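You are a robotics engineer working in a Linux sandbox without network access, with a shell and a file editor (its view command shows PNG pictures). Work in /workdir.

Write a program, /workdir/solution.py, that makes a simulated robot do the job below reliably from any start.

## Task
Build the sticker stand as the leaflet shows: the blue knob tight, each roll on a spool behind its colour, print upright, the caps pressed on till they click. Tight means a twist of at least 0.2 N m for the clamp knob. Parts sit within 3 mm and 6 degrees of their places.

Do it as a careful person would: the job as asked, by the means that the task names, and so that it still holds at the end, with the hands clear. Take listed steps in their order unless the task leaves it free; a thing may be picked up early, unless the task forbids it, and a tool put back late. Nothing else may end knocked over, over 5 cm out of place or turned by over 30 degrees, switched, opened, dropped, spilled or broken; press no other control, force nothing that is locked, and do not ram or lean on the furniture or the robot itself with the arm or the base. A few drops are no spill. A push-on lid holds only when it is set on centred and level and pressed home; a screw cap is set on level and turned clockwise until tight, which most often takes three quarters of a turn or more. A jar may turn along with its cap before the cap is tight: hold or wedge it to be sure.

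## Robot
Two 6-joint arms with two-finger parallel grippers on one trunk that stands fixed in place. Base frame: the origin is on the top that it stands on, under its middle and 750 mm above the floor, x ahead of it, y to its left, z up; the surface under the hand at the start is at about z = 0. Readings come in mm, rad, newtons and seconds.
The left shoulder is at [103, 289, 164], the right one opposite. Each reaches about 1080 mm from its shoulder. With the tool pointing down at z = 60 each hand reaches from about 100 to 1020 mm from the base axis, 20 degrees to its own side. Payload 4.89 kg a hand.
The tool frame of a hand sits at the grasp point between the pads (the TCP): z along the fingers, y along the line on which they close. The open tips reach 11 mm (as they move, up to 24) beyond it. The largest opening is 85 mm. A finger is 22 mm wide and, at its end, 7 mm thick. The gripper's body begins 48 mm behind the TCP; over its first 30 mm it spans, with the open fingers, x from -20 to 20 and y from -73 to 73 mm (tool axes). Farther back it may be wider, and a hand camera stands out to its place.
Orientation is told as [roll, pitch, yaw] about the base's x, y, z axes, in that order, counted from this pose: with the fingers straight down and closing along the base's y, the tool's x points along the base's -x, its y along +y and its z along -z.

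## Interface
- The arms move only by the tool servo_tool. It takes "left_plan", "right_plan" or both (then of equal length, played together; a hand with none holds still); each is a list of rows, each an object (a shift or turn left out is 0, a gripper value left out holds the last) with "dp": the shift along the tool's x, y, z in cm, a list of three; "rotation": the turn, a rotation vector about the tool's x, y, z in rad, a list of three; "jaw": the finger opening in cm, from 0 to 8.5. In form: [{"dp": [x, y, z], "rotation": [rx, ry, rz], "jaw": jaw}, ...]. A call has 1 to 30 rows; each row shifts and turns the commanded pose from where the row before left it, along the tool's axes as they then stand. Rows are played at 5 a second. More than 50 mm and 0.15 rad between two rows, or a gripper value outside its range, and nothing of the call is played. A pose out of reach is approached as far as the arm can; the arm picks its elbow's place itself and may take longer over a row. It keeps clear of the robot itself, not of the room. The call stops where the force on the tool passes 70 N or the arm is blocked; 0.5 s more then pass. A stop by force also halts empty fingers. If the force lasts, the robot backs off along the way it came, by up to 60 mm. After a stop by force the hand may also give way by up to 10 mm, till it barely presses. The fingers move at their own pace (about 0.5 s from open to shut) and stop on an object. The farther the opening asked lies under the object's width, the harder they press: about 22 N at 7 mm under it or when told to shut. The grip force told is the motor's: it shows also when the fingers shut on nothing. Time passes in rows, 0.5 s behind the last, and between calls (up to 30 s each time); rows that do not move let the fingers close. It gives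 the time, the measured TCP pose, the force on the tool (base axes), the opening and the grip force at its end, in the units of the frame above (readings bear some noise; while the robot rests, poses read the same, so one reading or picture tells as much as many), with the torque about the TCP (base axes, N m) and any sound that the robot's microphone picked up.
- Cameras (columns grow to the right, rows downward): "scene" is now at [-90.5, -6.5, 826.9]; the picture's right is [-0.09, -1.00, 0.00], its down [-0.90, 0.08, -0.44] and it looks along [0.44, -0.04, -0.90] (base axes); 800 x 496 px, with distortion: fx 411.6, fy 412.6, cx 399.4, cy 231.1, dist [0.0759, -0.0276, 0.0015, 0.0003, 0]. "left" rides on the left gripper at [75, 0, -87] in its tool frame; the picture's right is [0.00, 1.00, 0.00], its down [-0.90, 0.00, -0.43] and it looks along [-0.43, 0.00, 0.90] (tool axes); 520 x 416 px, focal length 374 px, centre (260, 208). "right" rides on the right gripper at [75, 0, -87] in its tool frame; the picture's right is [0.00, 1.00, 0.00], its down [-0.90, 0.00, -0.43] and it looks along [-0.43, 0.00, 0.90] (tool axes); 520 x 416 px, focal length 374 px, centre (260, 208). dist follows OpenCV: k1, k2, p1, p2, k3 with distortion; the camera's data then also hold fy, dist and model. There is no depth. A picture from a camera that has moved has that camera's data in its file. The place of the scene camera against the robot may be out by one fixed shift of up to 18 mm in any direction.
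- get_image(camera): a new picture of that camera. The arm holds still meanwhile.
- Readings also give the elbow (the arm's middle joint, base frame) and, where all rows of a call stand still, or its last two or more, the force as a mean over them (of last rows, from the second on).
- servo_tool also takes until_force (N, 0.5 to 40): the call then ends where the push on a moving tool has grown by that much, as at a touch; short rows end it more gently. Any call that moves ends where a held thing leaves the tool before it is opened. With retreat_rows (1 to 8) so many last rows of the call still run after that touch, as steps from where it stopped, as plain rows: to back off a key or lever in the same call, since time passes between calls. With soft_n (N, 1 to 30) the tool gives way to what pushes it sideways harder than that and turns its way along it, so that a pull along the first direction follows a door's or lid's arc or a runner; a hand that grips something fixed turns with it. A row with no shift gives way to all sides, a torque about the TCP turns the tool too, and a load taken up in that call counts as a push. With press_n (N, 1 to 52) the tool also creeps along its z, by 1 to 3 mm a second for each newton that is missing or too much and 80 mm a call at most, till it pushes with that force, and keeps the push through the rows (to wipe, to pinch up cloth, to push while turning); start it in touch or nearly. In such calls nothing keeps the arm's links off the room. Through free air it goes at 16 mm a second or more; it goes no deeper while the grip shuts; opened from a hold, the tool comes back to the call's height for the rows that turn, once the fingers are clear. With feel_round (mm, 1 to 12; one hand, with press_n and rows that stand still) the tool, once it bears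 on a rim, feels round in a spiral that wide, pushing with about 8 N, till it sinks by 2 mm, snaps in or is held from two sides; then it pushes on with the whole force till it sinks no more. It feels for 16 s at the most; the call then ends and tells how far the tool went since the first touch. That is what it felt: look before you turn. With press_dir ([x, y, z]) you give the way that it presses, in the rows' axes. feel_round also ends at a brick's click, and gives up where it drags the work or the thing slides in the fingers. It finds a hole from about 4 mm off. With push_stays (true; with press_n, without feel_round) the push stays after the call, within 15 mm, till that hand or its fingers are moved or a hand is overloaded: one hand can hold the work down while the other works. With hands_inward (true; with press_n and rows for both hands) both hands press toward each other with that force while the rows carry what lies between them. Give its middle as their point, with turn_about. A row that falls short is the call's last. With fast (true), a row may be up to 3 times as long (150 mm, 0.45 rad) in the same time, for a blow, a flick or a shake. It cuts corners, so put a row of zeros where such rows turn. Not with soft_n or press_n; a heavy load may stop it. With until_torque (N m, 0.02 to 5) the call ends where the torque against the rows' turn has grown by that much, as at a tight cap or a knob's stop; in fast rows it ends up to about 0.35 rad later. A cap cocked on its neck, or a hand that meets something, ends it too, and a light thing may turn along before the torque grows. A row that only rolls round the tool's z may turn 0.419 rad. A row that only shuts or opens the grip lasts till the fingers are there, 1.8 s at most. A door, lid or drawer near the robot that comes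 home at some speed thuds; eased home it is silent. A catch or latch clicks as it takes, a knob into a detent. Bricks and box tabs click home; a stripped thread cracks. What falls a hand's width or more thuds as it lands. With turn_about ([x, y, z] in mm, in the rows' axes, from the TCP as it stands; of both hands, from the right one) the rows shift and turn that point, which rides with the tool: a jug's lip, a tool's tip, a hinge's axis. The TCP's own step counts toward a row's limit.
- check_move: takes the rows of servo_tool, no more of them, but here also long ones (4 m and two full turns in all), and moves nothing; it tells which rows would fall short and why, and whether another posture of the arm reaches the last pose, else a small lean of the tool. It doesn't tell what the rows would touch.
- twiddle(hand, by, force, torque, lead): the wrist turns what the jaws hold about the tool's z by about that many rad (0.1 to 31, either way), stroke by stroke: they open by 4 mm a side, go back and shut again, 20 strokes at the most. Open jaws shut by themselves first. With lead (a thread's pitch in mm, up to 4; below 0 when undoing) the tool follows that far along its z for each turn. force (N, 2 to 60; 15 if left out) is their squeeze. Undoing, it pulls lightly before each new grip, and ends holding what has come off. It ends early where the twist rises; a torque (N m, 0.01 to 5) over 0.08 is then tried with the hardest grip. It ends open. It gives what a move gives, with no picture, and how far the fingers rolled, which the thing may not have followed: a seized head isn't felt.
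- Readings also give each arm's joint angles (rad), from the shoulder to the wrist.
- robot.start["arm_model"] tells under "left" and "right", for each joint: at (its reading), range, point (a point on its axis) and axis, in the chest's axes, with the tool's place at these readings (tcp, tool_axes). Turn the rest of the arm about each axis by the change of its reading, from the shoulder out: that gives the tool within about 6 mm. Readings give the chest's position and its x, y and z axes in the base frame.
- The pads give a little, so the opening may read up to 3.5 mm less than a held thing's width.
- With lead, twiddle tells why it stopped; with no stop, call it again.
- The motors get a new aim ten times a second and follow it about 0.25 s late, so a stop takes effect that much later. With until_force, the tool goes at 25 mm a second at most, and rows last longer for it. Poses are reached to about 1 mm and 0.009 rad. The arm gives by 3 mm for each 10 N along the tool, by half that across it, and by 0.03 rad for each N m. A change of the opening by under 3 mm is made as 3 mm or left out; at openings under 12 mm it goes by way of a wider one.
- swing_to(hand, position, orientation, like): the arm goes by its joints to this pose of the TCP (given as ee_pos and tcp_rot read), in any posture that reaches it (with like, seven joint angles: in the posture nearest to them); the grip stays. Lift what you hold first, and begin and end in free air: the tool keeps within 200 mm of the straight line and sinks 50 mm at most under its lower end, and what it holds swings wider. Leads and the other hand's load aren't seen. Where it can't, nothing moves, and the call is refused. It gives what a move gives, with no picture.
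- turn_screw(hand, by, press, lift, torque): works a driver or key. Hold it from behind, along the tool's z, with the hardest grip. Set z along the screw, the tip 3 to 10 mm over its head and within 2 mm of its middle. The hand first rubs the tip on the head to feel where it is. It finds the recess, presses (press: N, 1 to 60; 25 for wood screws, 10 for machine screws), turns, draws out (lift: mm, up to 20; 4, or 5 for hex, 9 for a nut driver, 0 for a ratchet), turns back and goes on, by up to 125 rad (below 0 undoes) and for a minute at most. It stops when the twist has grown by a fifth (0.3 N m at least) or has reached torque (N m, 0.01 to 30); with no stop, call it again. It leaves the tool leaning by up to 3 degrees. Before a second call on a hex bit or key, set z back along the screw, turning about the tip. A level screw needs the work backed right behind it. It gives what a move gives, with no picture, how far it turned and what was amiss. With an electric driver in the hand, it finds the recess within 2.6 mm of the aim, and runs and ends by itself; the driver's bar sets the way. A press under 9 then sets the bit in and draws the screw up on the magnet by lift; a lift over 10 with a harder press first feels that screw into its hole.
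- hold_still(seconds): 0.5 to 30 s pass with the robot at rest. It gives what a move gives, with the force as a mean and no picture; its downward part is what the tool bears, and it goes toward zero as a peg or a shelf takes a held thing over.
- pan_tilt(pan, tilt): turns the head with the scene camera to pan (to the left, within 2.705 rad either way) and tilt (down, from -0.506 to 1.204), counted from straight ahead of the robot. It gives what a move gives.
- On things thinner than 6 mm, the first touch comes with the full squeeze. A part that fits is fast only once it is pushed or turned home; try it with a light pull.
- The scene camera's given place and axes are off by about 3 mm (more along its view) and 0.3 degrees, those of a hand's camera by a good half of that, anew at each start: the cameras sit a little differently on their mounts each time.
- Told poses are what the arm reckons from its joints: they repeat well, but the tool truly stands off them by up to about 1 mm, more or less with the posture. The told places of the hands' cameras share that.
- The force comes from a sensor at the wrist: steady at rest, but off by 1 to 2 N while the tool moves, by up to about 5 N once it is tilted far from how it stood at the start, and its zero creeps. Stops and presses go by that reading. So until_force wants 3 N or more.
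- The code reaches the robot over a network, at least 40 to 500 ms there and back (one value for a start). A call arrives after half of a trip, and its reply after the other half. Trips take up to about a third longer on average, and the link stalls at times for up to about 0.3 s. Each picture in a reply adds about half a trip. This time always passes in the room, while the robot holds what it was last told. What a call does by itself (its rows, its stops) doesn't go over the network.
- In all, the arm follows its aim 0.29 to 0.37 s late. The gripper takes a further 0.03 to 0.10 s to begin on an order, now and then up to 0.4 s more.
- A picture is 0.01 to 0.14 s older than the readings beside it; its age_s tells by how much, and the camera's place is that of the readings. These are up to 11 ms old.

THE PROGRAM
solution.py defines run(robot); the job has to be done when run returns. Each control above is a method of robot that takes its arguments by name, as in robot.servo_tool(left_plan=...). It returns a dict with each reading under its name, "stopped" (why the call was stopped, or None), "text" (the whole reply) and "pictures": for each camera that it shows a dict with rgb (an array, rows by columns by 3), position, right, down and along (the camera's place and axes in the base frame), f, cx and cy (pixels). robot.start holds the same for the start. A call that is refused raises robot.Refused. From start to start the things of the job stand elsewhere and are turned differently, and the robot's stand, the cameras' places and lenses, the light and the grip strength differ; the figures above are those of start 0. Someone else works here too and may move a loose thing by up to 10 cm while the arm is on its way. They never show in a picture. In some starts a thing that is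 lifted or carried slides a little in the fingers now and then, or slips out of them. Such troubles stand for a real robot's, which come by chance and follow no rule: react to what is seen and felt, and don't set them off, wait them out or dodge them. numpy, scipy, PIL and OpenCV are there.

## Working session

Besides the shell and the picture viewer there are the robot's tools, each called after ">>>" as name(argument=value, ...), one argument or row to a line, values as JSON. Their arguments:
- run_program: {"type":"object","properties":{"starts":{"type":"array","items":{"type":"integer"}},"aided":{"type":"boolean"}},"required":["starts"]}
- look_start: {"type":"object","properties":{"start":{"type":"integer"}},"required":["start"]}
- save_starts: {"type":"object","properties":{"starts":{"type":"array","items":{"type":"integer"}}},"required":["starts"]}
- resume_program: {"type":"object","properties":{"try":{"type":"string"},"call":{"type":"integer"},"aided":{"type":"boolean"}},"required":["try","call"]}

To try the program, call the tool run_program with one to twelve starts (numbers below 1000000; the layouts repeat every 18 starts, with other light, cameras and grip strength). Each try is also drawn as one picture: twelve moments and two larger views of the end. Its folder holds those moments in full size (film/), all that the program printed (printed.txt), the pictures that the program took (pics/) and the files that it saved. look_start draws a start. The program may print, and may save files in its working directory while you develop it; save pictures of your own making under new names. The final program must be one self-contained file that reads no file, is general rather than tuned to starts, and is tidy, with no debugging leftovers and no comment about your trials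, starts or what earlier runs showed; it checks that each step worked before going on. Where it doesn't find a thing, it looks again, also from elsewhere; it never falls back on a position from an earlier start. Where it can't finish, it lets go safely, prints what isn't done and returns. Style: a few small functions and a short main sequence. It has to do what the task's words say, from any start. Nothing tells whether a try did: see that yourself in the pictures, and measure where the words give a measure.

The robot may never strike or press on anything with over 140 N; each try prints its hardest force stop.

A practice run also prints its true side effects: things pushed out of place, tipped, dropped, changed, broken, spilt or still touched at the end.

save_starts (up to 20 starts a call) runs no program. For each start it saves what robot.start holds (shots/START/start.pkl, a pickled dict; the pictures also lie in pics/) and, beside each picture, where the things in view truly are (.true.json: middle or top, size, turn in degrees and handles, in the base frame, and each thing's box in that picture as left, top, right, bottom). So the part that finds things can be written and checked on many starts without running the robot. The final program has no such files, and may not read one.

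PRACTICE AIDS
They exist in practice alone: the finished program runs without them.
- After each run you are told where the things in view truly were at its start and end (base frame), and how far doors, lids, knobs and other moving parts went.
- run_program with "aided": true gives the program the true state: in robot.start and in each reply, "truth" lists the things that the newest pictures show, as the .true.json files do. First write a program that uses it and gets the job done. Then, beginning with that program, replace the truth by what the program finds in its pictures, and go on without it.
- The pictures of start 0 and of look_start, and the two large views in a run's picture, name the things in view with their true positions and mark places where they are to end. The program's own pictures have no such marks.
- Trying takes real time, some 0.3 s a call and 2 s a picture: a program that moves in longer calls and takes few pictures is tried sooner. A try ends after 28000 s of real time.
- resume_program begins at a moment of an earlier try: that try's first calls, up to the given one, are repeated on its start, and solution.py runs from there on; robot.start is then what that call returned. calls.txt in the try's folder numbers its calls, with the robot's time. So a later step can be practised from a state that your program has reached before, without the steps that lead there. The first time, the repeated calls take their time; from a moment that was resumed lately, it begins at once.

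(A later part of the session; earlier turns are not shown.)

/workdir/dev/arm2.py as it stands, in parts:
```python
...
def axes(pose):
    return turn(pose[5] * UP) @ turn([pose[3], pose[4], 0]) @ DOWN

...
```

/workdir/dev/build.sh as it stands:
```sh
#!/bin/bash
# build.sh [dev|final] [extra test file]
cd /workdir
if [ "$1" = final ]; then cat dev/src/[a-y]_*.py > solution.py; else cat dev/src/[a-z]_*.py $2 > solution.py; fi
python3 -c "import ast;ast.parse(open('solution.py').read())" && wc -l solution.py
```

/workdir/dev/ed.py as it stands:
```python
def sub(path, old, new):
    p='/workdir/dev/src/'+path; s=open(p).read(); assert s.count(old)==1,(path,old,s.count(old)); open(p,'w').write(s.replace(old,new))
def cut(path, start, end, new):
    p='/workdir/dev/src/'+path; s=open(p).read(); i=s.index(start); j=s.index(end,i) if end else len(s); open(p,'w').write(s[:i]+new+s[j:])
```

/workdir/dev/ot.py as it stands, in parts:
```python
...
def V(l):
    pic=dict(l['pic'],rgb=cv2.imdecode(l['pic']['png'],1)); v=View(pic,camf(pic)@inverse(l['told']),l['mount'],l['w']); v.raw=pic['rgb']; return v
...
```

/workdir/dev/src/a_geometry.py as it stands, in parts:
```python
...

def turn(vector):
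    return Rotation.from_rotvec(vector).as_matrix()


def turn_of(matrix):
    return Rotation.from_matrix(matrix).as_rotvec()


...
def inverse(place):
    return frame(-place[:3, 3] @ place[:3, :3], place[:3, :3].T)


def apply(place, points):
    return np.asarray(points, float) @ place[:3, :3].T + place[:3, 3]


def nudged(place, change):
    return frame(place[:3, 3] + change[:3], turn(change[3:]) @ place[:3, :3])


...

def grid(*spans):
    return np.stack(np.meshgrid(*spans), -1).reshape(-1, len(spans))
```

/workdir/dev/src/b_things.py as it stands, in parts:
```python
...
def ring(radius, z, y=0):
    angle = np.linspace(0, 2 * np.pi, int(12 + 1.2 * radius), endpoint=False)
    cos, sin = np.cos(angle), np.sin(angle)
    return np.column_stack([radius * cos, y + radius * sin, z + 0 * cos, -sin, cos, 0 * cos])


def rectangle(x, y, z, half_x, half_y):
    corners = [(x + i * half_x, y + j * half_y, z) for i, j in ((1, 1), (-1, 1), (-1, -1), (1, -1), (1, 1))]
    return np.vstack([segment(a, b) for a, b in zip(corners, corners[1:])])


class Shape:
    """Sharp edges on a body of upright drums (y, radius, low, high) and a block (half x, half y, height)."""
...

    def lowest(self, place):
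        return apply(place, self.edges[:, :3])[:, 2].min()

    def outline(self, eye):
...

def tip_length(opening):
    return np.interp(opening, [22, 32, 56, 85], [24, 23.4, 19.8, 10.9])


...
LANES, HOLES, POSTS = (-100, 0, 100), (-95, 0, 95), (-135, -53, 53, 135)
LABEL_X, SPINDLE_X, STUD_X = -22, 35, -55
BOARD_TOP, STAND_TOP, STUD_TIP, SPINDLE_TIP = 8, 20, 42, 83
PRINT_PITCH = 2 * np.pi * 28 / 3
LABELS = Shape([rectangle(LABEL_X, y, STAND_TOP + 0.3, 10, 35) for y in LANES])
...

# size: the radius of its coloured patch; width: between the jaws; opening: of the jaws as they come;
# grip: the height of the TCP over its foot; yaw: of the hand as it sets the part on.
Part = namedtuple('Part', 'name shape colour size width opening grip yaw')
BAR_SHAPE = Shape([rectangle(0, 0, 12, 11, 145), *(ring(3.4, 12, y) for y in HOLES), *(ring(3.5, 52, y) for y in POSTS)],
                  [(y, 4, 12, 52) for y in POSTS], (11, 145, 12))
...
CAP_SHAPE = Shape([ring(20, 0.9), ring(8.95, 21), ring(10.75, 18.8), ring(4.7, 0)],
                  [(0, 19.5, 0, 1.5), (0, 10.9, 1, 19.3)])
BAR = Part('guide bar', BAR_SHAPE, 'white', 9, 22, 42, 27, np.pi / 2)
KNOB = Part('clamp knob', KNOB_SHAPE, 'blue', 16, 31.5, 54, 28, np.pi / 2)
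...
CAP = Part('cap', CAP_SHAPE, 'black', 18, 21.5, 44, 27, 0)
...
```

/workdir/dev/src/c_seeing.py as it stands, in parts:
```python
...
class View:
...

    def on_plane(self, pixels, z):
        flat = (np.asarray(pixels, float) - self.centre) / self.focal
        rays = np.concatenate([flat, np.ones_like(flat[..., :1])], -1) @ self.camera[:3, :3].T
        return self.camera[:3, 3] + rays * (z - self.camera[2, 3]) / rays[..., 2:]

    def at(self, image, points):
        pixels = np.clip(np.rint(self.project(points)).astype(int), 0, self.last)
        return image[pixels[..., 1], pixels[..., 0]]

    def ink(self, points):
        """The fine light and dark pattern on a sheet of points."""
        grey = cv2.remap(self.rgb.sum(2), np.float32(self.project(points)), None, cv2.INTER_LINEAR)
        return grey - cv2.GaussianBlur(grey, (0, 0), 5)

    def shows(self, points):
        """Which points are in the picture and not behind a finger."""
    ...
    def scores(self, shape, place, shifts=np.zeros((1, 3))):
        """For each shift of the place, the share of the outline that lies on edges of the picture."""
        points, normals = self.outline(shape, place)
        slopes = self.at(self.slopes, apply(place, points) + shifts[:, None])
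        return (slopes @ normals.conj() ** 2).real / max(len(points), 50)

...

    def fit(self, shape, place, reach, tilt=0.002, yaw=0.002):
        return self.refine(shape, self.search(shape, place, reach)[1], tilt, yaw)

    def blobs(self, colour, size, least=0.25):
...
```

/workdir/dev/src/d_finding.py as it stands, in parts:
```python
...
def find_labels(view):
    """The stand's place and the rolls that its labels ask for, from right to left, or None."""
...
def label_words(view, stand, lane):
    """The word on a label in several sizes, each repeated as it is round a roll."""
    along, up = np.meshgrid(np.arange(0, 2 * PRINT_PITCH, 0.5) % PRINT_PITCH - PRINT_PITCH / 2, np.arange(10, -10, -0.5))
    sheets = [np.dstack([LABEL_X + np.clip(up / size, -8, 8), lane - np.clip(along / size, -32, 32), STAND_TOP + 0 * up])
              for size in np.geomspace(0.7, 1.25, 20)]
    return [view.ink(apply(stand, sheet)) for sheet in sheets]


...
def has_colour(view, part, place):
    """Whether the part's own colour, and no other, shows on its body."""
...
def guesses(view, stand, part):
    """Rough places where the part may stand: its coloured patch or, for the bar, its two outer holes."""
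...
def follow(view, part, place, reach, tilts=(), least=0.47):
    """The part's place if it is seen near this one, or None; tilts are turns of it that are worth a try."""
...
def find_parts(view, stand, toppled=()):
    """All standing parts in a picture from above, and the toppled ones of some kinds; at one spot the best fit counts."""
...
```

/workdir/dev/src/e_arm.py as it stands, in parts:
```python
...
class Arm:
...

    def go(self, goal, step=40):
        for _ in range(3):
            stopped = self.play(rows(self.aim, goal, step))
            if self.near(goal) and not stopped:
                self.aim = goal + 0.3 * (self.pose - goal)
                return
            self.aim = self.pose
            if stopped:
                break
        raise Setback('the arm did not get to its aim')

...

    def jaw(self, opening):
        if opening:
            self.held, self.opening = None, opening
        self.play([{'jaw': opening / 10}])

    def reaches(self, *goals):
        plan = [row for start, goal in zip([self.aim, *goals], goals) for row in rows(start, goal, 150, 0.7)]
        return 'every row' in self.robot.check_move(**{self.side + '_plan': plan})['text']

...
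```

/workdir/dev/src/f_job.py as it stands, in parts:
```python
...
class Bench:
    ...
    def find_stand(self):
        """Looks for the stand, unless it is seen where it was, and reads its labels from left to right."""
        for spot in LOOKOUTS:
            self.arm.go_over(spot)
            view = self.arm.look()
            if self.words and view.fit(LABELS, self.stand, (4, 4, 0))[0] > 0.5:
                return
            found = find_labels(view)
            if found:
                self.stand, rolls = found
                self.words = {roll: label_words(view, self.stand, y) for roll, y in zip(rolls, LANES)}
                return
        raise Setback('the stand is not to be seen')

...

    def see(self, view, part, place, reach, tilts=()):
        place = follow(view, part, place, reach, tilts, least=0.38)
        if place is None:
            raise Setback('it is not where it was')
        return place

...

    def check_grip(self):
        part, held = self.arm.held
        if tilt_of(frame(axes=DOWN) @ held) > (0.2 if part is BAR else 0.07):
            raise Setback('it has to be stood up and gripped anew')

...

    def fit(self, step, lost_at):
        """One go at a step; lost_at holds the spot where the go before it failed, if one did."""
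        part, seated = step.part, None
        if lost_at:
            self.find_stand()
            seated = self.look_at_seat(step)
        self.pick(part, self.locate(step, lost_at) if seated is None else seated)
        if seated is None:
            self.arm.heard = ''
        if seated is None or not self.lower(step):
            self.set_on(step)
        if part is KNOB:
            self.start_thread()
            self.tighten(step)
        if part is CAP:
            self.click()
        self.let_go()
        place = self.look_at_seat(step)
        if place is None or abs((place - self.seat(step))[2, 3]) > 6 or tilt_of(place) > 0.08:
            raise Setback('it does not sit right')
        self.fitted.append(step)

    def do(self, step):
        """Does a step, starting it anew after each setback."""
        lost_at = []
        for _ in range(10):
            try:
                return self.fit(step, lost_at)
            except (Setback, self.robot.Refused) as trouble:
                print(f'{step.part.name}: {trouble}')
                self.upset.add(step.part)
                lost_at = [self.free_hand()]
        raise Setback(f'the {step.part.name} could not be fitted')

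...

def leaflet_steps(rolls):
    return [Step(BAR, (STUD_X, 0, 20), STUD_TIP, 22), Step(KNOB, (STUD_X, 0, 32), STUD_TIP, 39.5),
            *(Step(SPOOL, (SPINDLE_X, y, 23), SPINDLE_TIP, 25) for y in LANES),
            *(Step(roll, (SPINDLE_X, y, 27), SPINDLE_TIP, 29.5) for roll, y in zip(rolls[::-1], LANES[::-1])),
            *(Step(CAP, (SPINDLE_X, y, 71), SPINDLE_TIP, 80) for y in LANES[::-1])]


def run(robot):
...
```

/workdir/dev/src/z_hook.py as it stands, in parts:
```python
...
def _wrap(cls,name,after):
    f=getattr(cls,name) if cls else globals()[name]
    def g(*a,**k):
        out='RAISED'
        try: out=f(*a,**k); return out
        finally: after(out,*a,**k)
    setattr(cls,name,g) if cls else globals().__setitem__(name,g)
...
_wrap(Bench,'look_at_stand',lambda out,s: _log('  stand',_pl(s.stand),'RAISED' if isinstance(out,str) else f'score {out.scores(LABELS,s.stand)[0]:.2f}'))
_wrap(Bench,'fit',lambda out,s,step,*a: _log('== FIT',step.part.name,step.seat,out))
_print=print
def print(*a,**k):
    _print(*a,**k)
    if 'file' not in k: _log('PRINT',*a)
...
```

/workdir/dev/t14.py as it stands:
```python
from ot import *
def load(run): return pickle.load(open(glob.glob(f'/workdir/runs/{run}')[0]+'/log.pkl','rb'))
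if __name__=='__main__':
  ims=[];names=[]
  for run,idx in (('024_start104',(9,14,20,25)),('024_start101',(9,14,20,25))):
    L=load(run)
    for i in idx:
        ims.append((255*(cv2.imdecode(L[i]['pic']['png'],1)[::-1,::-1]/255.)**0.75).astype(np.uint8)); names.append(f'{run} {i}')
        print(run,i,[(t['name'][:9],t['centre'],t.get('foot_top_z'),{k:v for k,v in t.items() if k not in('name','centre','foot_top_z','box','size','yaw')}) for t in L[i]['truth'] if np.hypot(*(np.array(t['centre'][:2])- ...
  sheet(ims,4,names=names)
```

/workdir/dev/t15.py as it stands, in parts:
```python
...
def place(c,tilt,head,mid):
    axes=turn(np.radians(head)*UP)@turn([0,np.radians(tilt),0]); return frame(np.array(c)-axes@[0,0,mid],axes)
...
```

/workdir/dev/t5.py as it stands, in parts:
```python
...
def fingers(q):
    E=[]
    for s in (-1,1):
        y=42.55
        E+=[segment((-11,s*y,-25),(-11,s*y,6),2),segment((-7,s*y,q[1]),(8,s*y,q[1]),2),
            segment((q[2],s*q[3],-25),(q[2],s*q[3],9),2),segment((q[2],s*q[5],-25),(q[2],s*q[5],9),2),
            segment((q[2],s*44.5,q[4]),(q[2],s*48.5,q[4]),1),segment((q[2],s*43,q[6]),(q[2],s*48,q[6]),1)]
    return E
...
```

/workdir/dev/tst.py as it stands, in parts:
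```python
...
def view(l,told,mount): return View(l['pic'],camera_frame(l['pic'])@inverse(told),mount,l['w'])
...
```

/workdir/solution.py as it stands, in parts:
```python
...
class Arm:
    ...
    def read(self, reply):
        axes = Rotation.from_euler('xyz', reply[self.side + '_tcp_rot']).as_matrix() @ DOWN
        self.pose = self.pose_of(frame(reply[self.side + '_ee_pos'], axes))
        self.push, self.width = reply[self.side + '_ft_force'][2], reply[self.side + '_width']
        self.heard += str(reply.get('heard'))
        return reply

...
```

View /tmp/m.png

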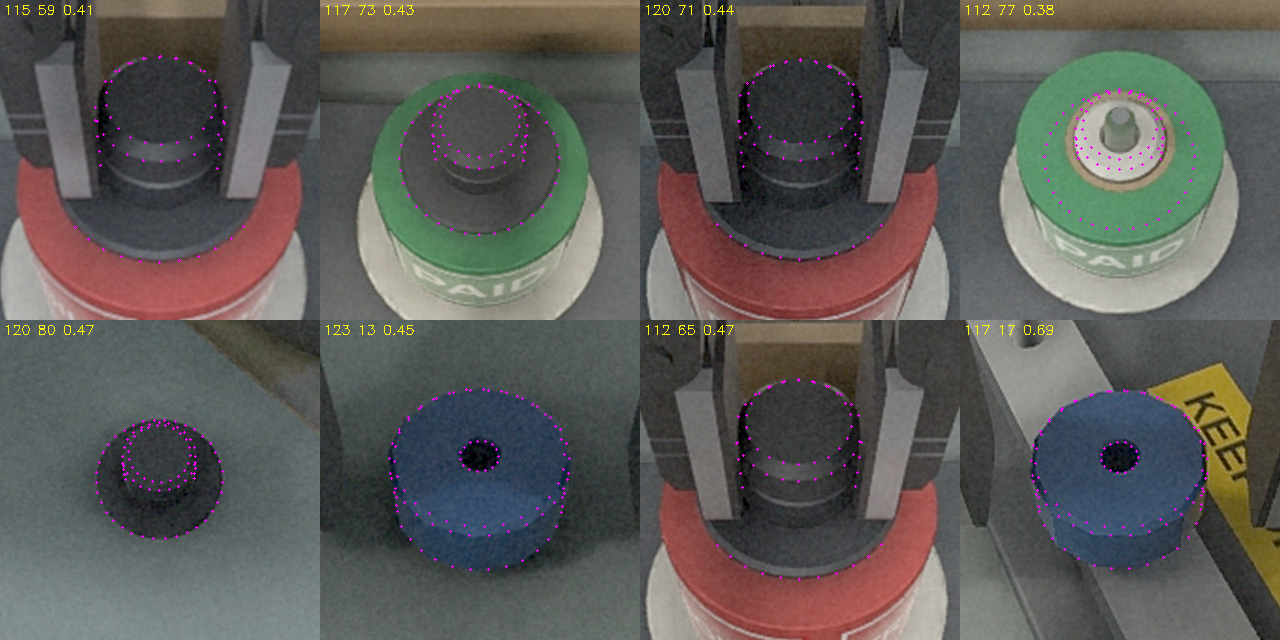

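```bash
cd /workdir/dev; cat > t19.py <<'E'
from t14 import *
from multiprocessing import Pool
def one(run):
    L=pickle.load(open(run+'/log.pkl','rb')); out=collections.defaultdict(list); stand=None
    for l in L:
        if 'find_stand' in l['tag'] and stand is None:
            v=V(l); f=find_labels(v)
            if f: stand=f[0]; out['lab'].append(v.scores(LABELS,stand)[0])
        if 'survey' in l['tag']:
            v=V(l)
            for p,pl in find_parts(v,stand):
                if pl[2,3]<15 and v.shows(apply(pl,p.shape.body)).all(): out[p.name.split()[-1]].append(v.scores(p.shape,pl)[0])
    return run[-8:],{k:(round(min(x),2),round(np.median(x),2)) for k,x in sorted(out.items())}
if __name__=='__main__':
    for r in Pool(4).map(one,sorted(glob.glob('/workdir/runs/036*')+glob.glob('/workdir/runs/026*'))): print(r[0],' '.join(f'{k} {a:.2f}/{b:.2f}' for k,(a,b) in r[1].items()))
E
nproc; time OMP_NUM_THREADS=1 python3 t19.py
```

```text
2
start106 bar 0.78/0.81 cap 0.65/0.84 knob 0.92/0.92 lab 0.95/0.95 roll 0.80/0.92 spool 0.75/0.88
start107 bar 0.68/0.71 cap 0.52/0.64 knob 0.81/0.84 lab 0.89/0.89 roll 0.69/0.88 spool 0.72/0.86
start108 bar 0.75/0.75 cap 0.58/0.74 knob 0.89/0.90 lab 0.94/0.94 roll 0.80/0.90 spool 0.76/0.87
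start109 bar 0.75/0.78 cap 0.53/0.72 knob 0.91/0.92 lab 0.92/0.92 roll 0.76/0.88 spool 0.77/0.89
start110 bar 0.74/0.76 cap 0.53/0.66 knob 0.86/0.87 lab 0.93/0.93 roll 0.80/0.89 spool 0.74/0.83
start111 bar 0.73/0.74 cap 0.62/0.67 knob 0.88/0.89 lab 0.95/0.95 roll 0.80/0.94 spool 0.75/0.87
start112 bar 0.75/0.77 cap 0.52/0.65 knob 0.90/0.91 lab 0.96/0.96 roll 0.65/0.89 spool 0.80/0.88
start113 bar 0.76/0.76 cap 0.60/0.74 knob 0.93/0.93 lab 0.95/0.95 roll 0.83/0.93 spool 0.77/0.88
start114 bar 0.72/0.74 cap 0.54/0.67 knob 0.92/0.93 lab 0.95/0.95 roll 0.77/0.93 spool 0.74/0.87
start115 bar 0.72/0.74 cap 0.50/0.63 knob 0.88/0.89 lab 0.95/0.95 roll 0.77/0.91 spool 0.79/0.85
start116 bar 0.76/0.76 cap 0.55/0.69 knob 0.88/0.89 lab 0.96/0.96 roll 0.81/0.91 spool 0.76/0.86
start117 bar 0.74/0.77 cap 0.60/0.75 knob 0.85/0.85 lab 0.90/0.90 roll 0.73/0.87 spool 0.74/0.81
start118 bar 0.71/0.72 cap 0.53/0.70 knob 0.91/0.92 lab 0.93/0.93 roll 0.81/0.90 spool 0.73/0.86
start119 bar 0.75/0.76 cap 0.53/0.65 knob 0.86/0.87 lab 0.92/0.92 roll 0.75/0.84 spool 0.74/0.84
start120 bar 0.71/0.72 cap 0.49/0.61 knob 0.88/0.89 lab 0.93/0.93 roll 0.68/0.82 spool 0.78/0.83
start121 bar 0.69/0.69 cap 0.57/0.66 knob 0.90/0.91 lab 0.93/0.93 roll 0.75/0.91 spool 0.77/0.86
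start122 bar 0.76/0.77 cap 0.56/0.76 knob 0.89/0.91 lab 0.94/0.94 roll 0.80/0.92 spool 0.82/0.86
start123 bar 0.72/0.72 cap 0.48/0.57 knob 0.78/0.79 lab 0.88/0.88 roll 0.63/0.88 spool 0.75/0.81
real	4m35.979s
user	8m14.367s
sys	0m0.597s
```

```bash
cd /workdir/dev; cat > t20.py <<'E'
from t14 import *
from multiprocessing import Pool
def one(run):
    L=pickle.load(open(run+'/log.pkl','rb')); out=[]; stand=None; good=[]
    for l in L:
        if 'find_stand' in l['tag'] and stand is None:
            v=V(l); f=find_labels(v)
            if f: stand=f[0]
        if 'survey' in l['tag']:
            v=V(l)
            for g in guesses(v,stand,CAP):
                p=follow(v,CAP,g,(14,14,0),least=0.2)
                if p is not None and has_colour(v,CAP,p):
                    s=v.scores(CAP_SHAPE,p)[0]; q=apply(inverse(stand),p[:3,3])
                    if np.hypot(q[0]-35,min(abs(q[1]-y) for y in LANES))<25: continue
                    (good if s>0.5 else out).append((l['i'],round(s,2),q))
    txt=[]
    for i,s,q in out:
        real=any(np.linalg.norm((q-g[2])[:2])<6 for g in good)
        if real or s>0.27: txt.append(f"{i}:{'REAL' if real else 'false'} {s} {q.round().astype(int)}")
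    return run[-8:],txt
if __name__=='__main__':
    for r in Pool(2).map(one,sorted(glob.glob('/workdir/runs/036*')+glob.glob('/workdir/runs/026*'))): print(r[0],' | '.join(r[1]))
E
time OMP_NUM_THREADS=1 python3 t20.py
```

```text
start106 2:false 0.28 [-257   33   -1] | 2:REAL 0.22 [-119 -234    8] | 2:false 0.28 [ -69 -140   19] | 5:false 0.29 [-248   29    0] | 18:false 0.3 [-183  310    2] | 18:REAL 0.44 [-117  339    8] | 25:false 0.31 [-64  -4  17] | 25:false 0.4 [181 160   0] | 37:false 0.29 [-217  505    0] | 56:false 0.41 [  61 -230    4] | 62:false 0.3 [-62   5  20] | 69:false 0.29 [129 281  -3] | 76:false 0.35 [-24 -85  20]
start107 11:false 0.41 [-134  345    7] | 29:false 0.28 [-217  505   -1] | 47:false 0.3 [-23 -41  20] | 54:false 0.3 [-50   8  18]
start108 2:REAL 0.21 [-120 -235    8] | 3:false 0.47 [-122  340    6] | 11:false 0.43 [-119  342    6] | 42:false 0.33 [-51   7  20]
start109 4:false 0.33 [-129 -130    6] | 11:false 0.47 [-119  341    8] | 17:false 0.33 [186 160  -3] | 34:false 0.31 [-218  506    0] | 54:false 0.41 [  60 -232    9]
start110 2:REAL 0.21 [-120 -234    8] | 3:false 0.37 [-117  338    8] | 3:false 0.28 [151 208   0] | 11:false 0.36 [-119  341    8] | 42:false 0.38 [ 189 -174    2] | 42:false 0.38 [ 187 -108    2] | 48:false 0.42 [  76 -231    9] | 48:false 0.28 [ 135 -430    0] | 54:false 0.28 [-61 -25  20] | 66:false 0.33 [  56 -161   21]
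start111 3:false 0.44 [-122  340    7] | 4:false 0.29 [ 150 -227   -1] | 11:false 0.43 [-120  341    7] | 29:false 0.34 [128 215  -2] | 42:false 0.4 [-51  -7  19] | 50:false 0.35 [-52   6  17] | 56:false 0.35 [-60   5  19] | 56:false 0.34 [-50   6  19] | 56:false 0.29 [ 188 -171    1] | 56:false 0.28 [ 187 -107    1]
start112 2:false 0.31 [-208  -40    0] | 2:false 0.33 [-113  333    6] | 3:false 0.37 [-115  340    7] | 5:false 0.34 [-215 -108    3] | 11:false 0.47 [-122  339    8] | 18:false 0.31 [-52  -6  20] | 18:false 0.29 [-19  38  20] | 24:false 0.31 [-51   0  18] | 24:false 0.28 [-25  55  20] | 55:false 0.35 [  58 -238    8]
start113 2:REAL 0.21 [-120 -235    6] | 3:false 0.34 [-212  187    0] | 3:false 0.4 [-98 345   6] | 11:false 0.47 [-103  350    5] | 11:false 0.31 [-61 159  19] | 36:false 0.28 [ -63 -162   18] | 43:false 0.33 [-50   2  17] | 49:false 0.29 [-52   1  18] | 67:false 0.28 [ -71 -155   19]
start114 2:REAL 0.21 [-120 -234    8] | 3:false 0.28 [-130  127    7] | 3:false 0.47 [-109  329    9] | 4:false 0.32 [ 151 -227   -1] | 11:false 0.46 [-112  331    8]
start115 4:false 0.33 [ 151 -227    0] | 5:false 0.28 [-101  118    7] | 11:false 0.39 [-120  341    7] | 36:false 0.31 [ -61 -160   18] | 55:false 0.29 [-62 -29  19] | 61:REAL 0.5 [ -44 -345    4]
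start116 4:false 0.32 [ 151 -227    1] | 5:false 0.29 [-132 -138   12] | 11:false 0.41 [-119  341    8] | 49:false 0.28 [-52   9  19] | 49:false 0.4 [  61 -239    9] | 55:false 0.3 [-55 -21  21]
start117 2:REAL 0.21 [-120 -235    7] | 3:false 0.42 [-120  339    3] | 11:false 0.39 [-123  340    5] | 19:false 0.38 [186 159  -5] | 44:false 0.31 [-58   5  19] | 44:false 0.32 [-49   5  19] | 50:false 0.39 [  59 -239    5]
start118 2:REAL 0.21 [-120 -235    6] | 3:false 0.45 [-109  312    6] | 3:false 0.35 [-107  317    5] | 4:false 0.31 [ 152 -227   -2] | 11:false 0.43 [-109  310    6] | 18:false 0.28 [-20  37  18] | 24:false 0.3 [-25  39  18] | 30:false 0.28 [-218  505   -2] | 36:false 0.3 [ -62 -160   19] | 43:false 0.32 [-23 -45  18] | 49:false 0.4 [  61 -232    7] | 55:false 0.28 [-59 -28  19]
start119 30:false 0.28 [-216  505    0] | 49:false 0.41 [  57 -238    8]
start120 16:false 0.45 [-117  340    7] | 23:false 0.28 [-20  38  17] | 29:false 0.28 [-53   0  21] | 35:false 0.28 [-218  557    0] | 48:false 0.29 [-52   8  18] | 61:false 0.31 [  60 -238    9] | 67:REAL 0.49 [ -38 -325    9]
start121 2:false 0.43 [-116  333    7] | 11:false 0.48 [-119  341    5] | 24:false 0.34 [-23  55  19] | 36:false 0.28 [ -65 -162   21] | 43:false 0.36 [-51   7  20] | 55:false 0.29 [-62 -25  18]
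start122 3:false 0.36 [-129  324    6] | 3:false 0.28 [-126  327    5] | 11:false 0.45 [-131  333    8] | 18:false 0.35 [187 161  -2] | 43:false 0.28 [-52   3  18]
start123 4:false 0.28 [ 151 -222    0] | 11:false 0.34 [-125  332    6] | 46:REAL 0.48 [-115 -310    8] | 58:REAL 0.47 [-115 -311    8]
real	2m32.206s
user	4m51.697s
sys	0m0.390s
```

```bash
cd /workdir/dev; python3 - <<'E'
from ed import *
sub('f_job.py','place = follow(view, part, place, reach, tilts, least=0.38)','place = follow(view, part, place, reach, tilts, least=0.33)')
E
./build.sh final; cd ..; awk 'length>120{print FILENAME":"NR": "length": "$0}' solution.py; python3 -m pyflakes solution.py 2>&1 | head; python3 - <<'E'
import ast,re
s=open('/workdir/solution.py').read(); t=ast.parse(s)
names=[n.name for n in ast.walk(t) if isinstance(n,(ast.FunctionDef,ast.ClassDef))]+[x.id for n in t.body if isinstance(n,ast.Assign) for g in n.targets for x in ast.walk(g) if isinstance(x,ast.Name)]+[a.asname or a.name for n in t.body if isinstance(n,(ast.Import,ast.ImportFrom)) for a in n.names]
print([n for n in names if len(re.findall(r'\b'+n+r'\b',s))<2])
F=[(n.end_lineno-n.lineno+1,n.name) for n in ast.walk(t) if isinstance(n,ast.FunctionDef)]
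print(len(F),sorted(F)[-8:]); print([n.name for n in ast.walk(t) if isinstance(n,ast.FunctionDef) and not ast.get_docstring(n)])
E
```

```text
982 solution.py
solution.py:169: 121: BAR_SHAPE = Shape([rectangle(0, 0, 12, 11, 145), *(ring(3.4, 12, y) for y in HOLES), *(ring(3.5, 52, y) for y in POSTS)],
solution.py:328: 121:     along, up = np.meshgrid(np.arange(0, 2 * PRINT_PITCH, 0.5) % PRINT_PITCH - PRINT_PITCH / 2, np.arange(10, -10, -0.5))
solution.py:329: 121:     sheets = [np.dstack([LABEL_X + np.clip(up / size, -8, 8), lane - np.clip(along / size, -32, 32), STAND_TOP + 0 * up])
solution.py:406: 122:     """How like the part's silhouette a patch of its colour is near this place, and the place shifted on to that patch."""
solution.py:431: 122:     """All standing parts in a picture from above, and the toppled ones of some kinds; at one spot the best fit counts."""
solution.py:451: 121: LOOKOUTS = [(270, 0), (270, 300), (270, -300), (170, 150), (170, -150), (340, 420), (340, -420), (170, 420), (170, -420)]
python3.13: No module named pyflakes
['run']
111 [(14, 'locate'), (14, 'run'), (14, 'set_on'), (15, 'edges'), (17, 'carry_to_free_spot'), (18, 'slanted_grips'), (20, 'pick'), (21, 'fit')]
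['unit', 'turn', 'turn_of', 'frame', 'inverse', 'apply', 'nudged', 'tilt_of', 'raised', 'tool_frame', 'at_height', 'grid', 'ring', 'rectangle', 'tip_length', 'camera_frame', 'leaflet_steps', 'run', '__init__', 'contains', 'lowest', '__init__', 'project', 'on_plane', 'at', 'fit', 'match', 'brass', '__init__', 'read', 'near', 'go', 'jaw', 'reaches', 'look', '__init__', 'seat', 'fitted_things', 'see', 'check_grip', 'places', 'misses']
```

```bash
cd /workdir; for f in runs/0{15,18,21,26,36}_*/log.txt; do grep -B3 "PRINT.*slipped" $f | grep -v "^==" | cut -c1-260 | sed "s#^#${f:5:12} #" | sed 's/\[  */[/g; s/  */ /g'; done | grep -v "jaw 0" | cut -c1-250
```

```text
021_start103 [431.4] l go [284.95 -324.96 130.55 -0. 0. 0. ] 25 = RAISED -> [285.1 -325.5 130.2 -0. 0. 0. ] f [-0.6, 0.2, -0.6] w 0.0 stopped in row 4 (left hand): the held thing left the tool; the commanded pose is now the measured one
021_start103 PRINT yellow roll: it slipped out of the fingers
026_start111 [555.5] l go [297.85 -270.19 129.82 -0. 0. -0. ] 25 = RAISED -> [297.9 -270. 130.2 -0. -0. -0. ] f [-0.2, 0.5, -0.7] w 0.0 stopped in row 4 (left hand): the held thing left the tool; the commanded pose is now the measured one
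026_start111 PRINT yellow roll: it slipped out of the fingers
036_start112 [727.2] l go [205.28 -400.33 136.21 0. -0. 0.79] 25 = RAISED -> [205.2 -401.1 137. 0. -0. 0.78] f [0.4, -1.6, -0.8] w 0.0 stopped in row 5 (left hand): the held thing left the tool; the commanded pose is now the measured one
036_start112 PRINT cap: it slipped out of the fingers
036_start120 [47.7] r go [188.35 -90.4 95.17 -0. 0. 1.57] 25 = RAISED -> [187.8 -90.6 95.2 0. -0. 1.57] f [0.3, -0.4, -0.2] w 0.0 stopped in row 3 (right hand): the held thing left the tool; the commanded pose is now the measured one
036_start120 PRINT guide bar: it slipped out of the fingers
036_start120 --
036_start120 [529.9] l go [380.44 -324.78 143.77 0. 0. 0. ] 25 = None -> [380.4 -324.6 143.9 0. 0. -0. ] f [-0.6, -0.4, -0.3] w 56.0 
036_start120 [530.6] l go [356.04 -190.17 143.77 0. -0. 0. ] 25 = RAISED -> [379.8 -319.3 142.6 0. 0. -0. ] f [-1.0, -0.6, -0.1] w 0.0 stopped in row 1 (left hand): the held thing left the tool; the commanded pose is now the measured one
036_start120 PRINT green roll: it slipped out of the fingers
```

```bash
cd /workdir/dev; python3 - <<'E'
from ed import *
sub('a_geometry.py','''def turn(vector):
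''','''def turn(vector):
    """The matrix of a rotation vector."""
''')
sub('a_geometry.py','''def turn_of(matrix):
''','''def turn_of(matrix):
    """The rotation vector of a matrix."""
''')
sub('a_geometry.py','''def nudged(place, change):
''','''def nudged(place, change):
    """The place after a shift and a turn about its own origin, both in base axes."""
''')
sub('a_geometry.py','''def grid(*spans):
''','''def grid(*spans):
    """All points with one coordinate from each span."""
''')
sub('b_things.py','''BAR_SHAPE = Shape([rectangle(0, 0, 12, 11, 145), *(ring(3.4, 12, y) for y in HOLES), *(ring(3.5, 52, y) for y in POSTS)],
                  [(y, 4, 12, 52) for y in POSTS], (11, 145, 12))
''','''BAR_SHAPE = Shape([rectangle(0, 0, 12, 11, 145), *(ring(3.4, 12, y) for y in HOLES),
                   *(ring(3.5, 52, y) for y in POSTS)], [(y, 4, 12, 52) for y in POSTS], (11, 145, 12))
''')
sub('b_things.py','''# size: the radius of its coloured patch; width: between the jaws; opening: of the jaws as they come;
# grip: the height of the TCP over its foot; yaw: of the hand as it sets the part on.
Part = namedtuple('Part', 'name shape colour size width opening grip yaw')
''','')
sub('b_things.py','''BAR = Part('guide bar\'''','''
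# size: the radius of its coloured patch; width: between the jaws; opening: of the jaws as they come;
# grip: the height of the TCP over its foot; yaw: of the hand as it sets the part on.
Part = namedtuple('Part', 'name shape colour size width opening grip yaw')
BAR = Part('guide bar\'''')
sub('b_things.py','''def tip_length(opening):
''','''def tip_length(opening):
    """How far the fingertips reach beyond the TCP at this opening."""
''')
sub('b_things.py','''    def lowest(self, place):
''','''    def lowest(self, place):
        """The height of its lowest point in this place."""
''')
sub('c_seeing.py','''    def on_plane(self, pixels, z):
''','''    def on_plane(self, pixels, z):
        """The points at this height that are seen at these pixels."""
''')
sub('c_seeing.py','''    def at(self, image, points):
''','''    def at(self, image, points):
        """The image's values where these points are seen."""
''')
sub('c_seeing.py','''    def fit(self, shape, place, reach, tilt=0.002, yaw=0.002):
''','''    def fit(self, shape, place, reach, tilt=0.002, yaw=0.002):
        """The score and place of the best fit within this reach."""
''')
cut('d_finding.py','    along, up = np.meshgrid(np.arange(0, 2 * PRINT','    return [view.ink(apply(stand, sheet))','''    along = np.arange(0, 2 * PRINT_PITCH, 0.5) % PRINT_PITCH - PRINT_PITCH / 2
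    along, up = np.meshgrid(along, np.arange(10, -10, -0.5))
    sheets = [np.dstack([LABEL_X + np.clip(up / size, -8, 8), lane - np.clip(along / size, -32, 32),
                         np.full_like(up, STAND_TOP)]) for size in np.geomspace(0.7, 1.25, 20)]
''')
sub('d_finding.py','''"""How like the part's silhouette a patch of its colour is near this place, and the place shifted on to that patch."""''','''"""How like the part's silhouette a patch of its colour near this place is, and the place moved on to it."""''')
sub('d_finding.py','''"""All standing parts in a picture from above, and the toppled ones of some kinds; at one spot the best fit counts."""''','''"""All standing parts in a picture from above, and toppled ones of some kinds; at one spot the best fit counts."""''')
sub('e_arm.py','''LOOKOUTS = [(270, 0), (270, 300), (270, -300), (170, 150), (170, -150), (340, 420), (340, -420), (170, 420), (170, -420)]
''','''LOOKOUTS = [(270, 0), (270, 300), (270, -300), (170, 150), (170, -150),
            (340, 420), (340, -420), (170, 420), (170, -420)]
''')
sub('e_arm.py','''    def go(self, goal, step=40):
''','''    def go(self, goal, step=40):
        """Goes straight to the goal and checks that it got there."""
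''')
sub('e_arm.py','''    def jaw(self, opening):
''','''    def jaw(self, opening):
        """Opens the jaws this far, or shuts them at 0."""
''')
sub('e_arm.py','''    def reaches(self, *goals):
''','''    def reaches(self, *goals):
        """Whether the arm can go through these poses."""
''')
sub('f_job.py','''    def see(self, view, part, place, reach, tilts=()):
''','''    def see(self, view, part, place, reach, tilts=()):
        """The place of a part that has to be near this one."""
''')
sub('f_job.py','''    def check_grip(self):
''','''    def check_grip(self):
        """Makes sure that the held part lies along the fingers."""
''')
sub('f_job.py','    def fit(self, step, lost_at):','    def attempt(self, step, lost_at):')
sub('f_job.py','return self.fit(step, lost_at)','return self.attempt(step, lost_at)')
sub('f_job.py','''def leaflet_steps(rolls):
''','''def leaflet_steps(rolls):
    """The steps in the leaflet's order, for the rolls that the labels ask for from right to left."""
''')
sub('f_job.py','and reads its labels from left to right."""','and reads its labels from right to left."""')
sub('z_hook.py',"_wrap(Bench,'fit',","_wrap(Bench,'attempt',")
E
./build.sh final; awk 'length>120' ../solution.py; sed -n '/def find_labels/,/return upright/p' ../solution.py | head -20;  grep -n "LANES" ../solution.py
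```

```text
1000 solution.py
def find_labels(view):
    """The stand's place and the rolls that its labels ask for, from right to left, or None."""
    patches = []
    for roll in ROLLS:
        mask = cv2.morphologyEx(np.uint8(view.tints[roll.colour] > 0.45), cv2.MORPH_CLOSE, np.ones((5, 5)))
        _, _, boxes, middles = cv2.connectedComponentsWithStats(mask)
        patches.append([(view.on_plane(middle, STAND_TOP), roll)
                        for box, middle in zip(boxes[1:], middles[1:]) if 400 < box[4] < 2500])
    for three in product(*patches):
        (right, middle, left), rolls = zip(*sorted(three, key=lambda patch: patch[0][1]))
        if abs(np.linalg.norm(left - right) - 200) < 25 and np.linalg.norm((left + right) / 2 - middle) < 15:
            score, place = view.fit(LABELS, level_place(right, left, 0) @ frame([-LABEL_X, 0, 0]), (6, 12, 0), yaw=0.03)
            if score > 0.6:
                return upright(place), rolls
161:LANES, HOLES, POSTS = (-100, 0, 100), (-95, 0, 95), (-135, -53, 53, 135)
165:LABELS = Shape([rectangle(LABEL_X, y, STAND_TOP + 0.3, 10, 35) for y in LANES])
167:PINS = np.vstack([grid([SPINDLE_X], LANES, np.r_[SPINDLE_TIP:20:-6]), grid([STUD_X], HOLES, np.r_[STUD_TIP:20:-6])])
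703:                self.words = {roll: label_words(view, self.stand, y) for roll, y in zip(rolls, LANES)}
982:            *(Step(SPOOL, (SPINDLE_X, y, 23), SPINDLE_TIP, 25) for y in LANES),
983:            *(Step(roll, (SPINDLE_X, y, 27), SPINDLE_TIP, 29.5) for roll, y in zip(rolls[::-1], LANES[::-1])),
984:            *(Step(CAP, (SPINDLE_X, y, 71), SPINDLE_TIP, 80) for y in LANES[::-1])]
```

```bash
cd /workdir; cp -r dev/src dev/old/src_037; grep -c "_log\|pickle" solution.py
```

```text
0
```

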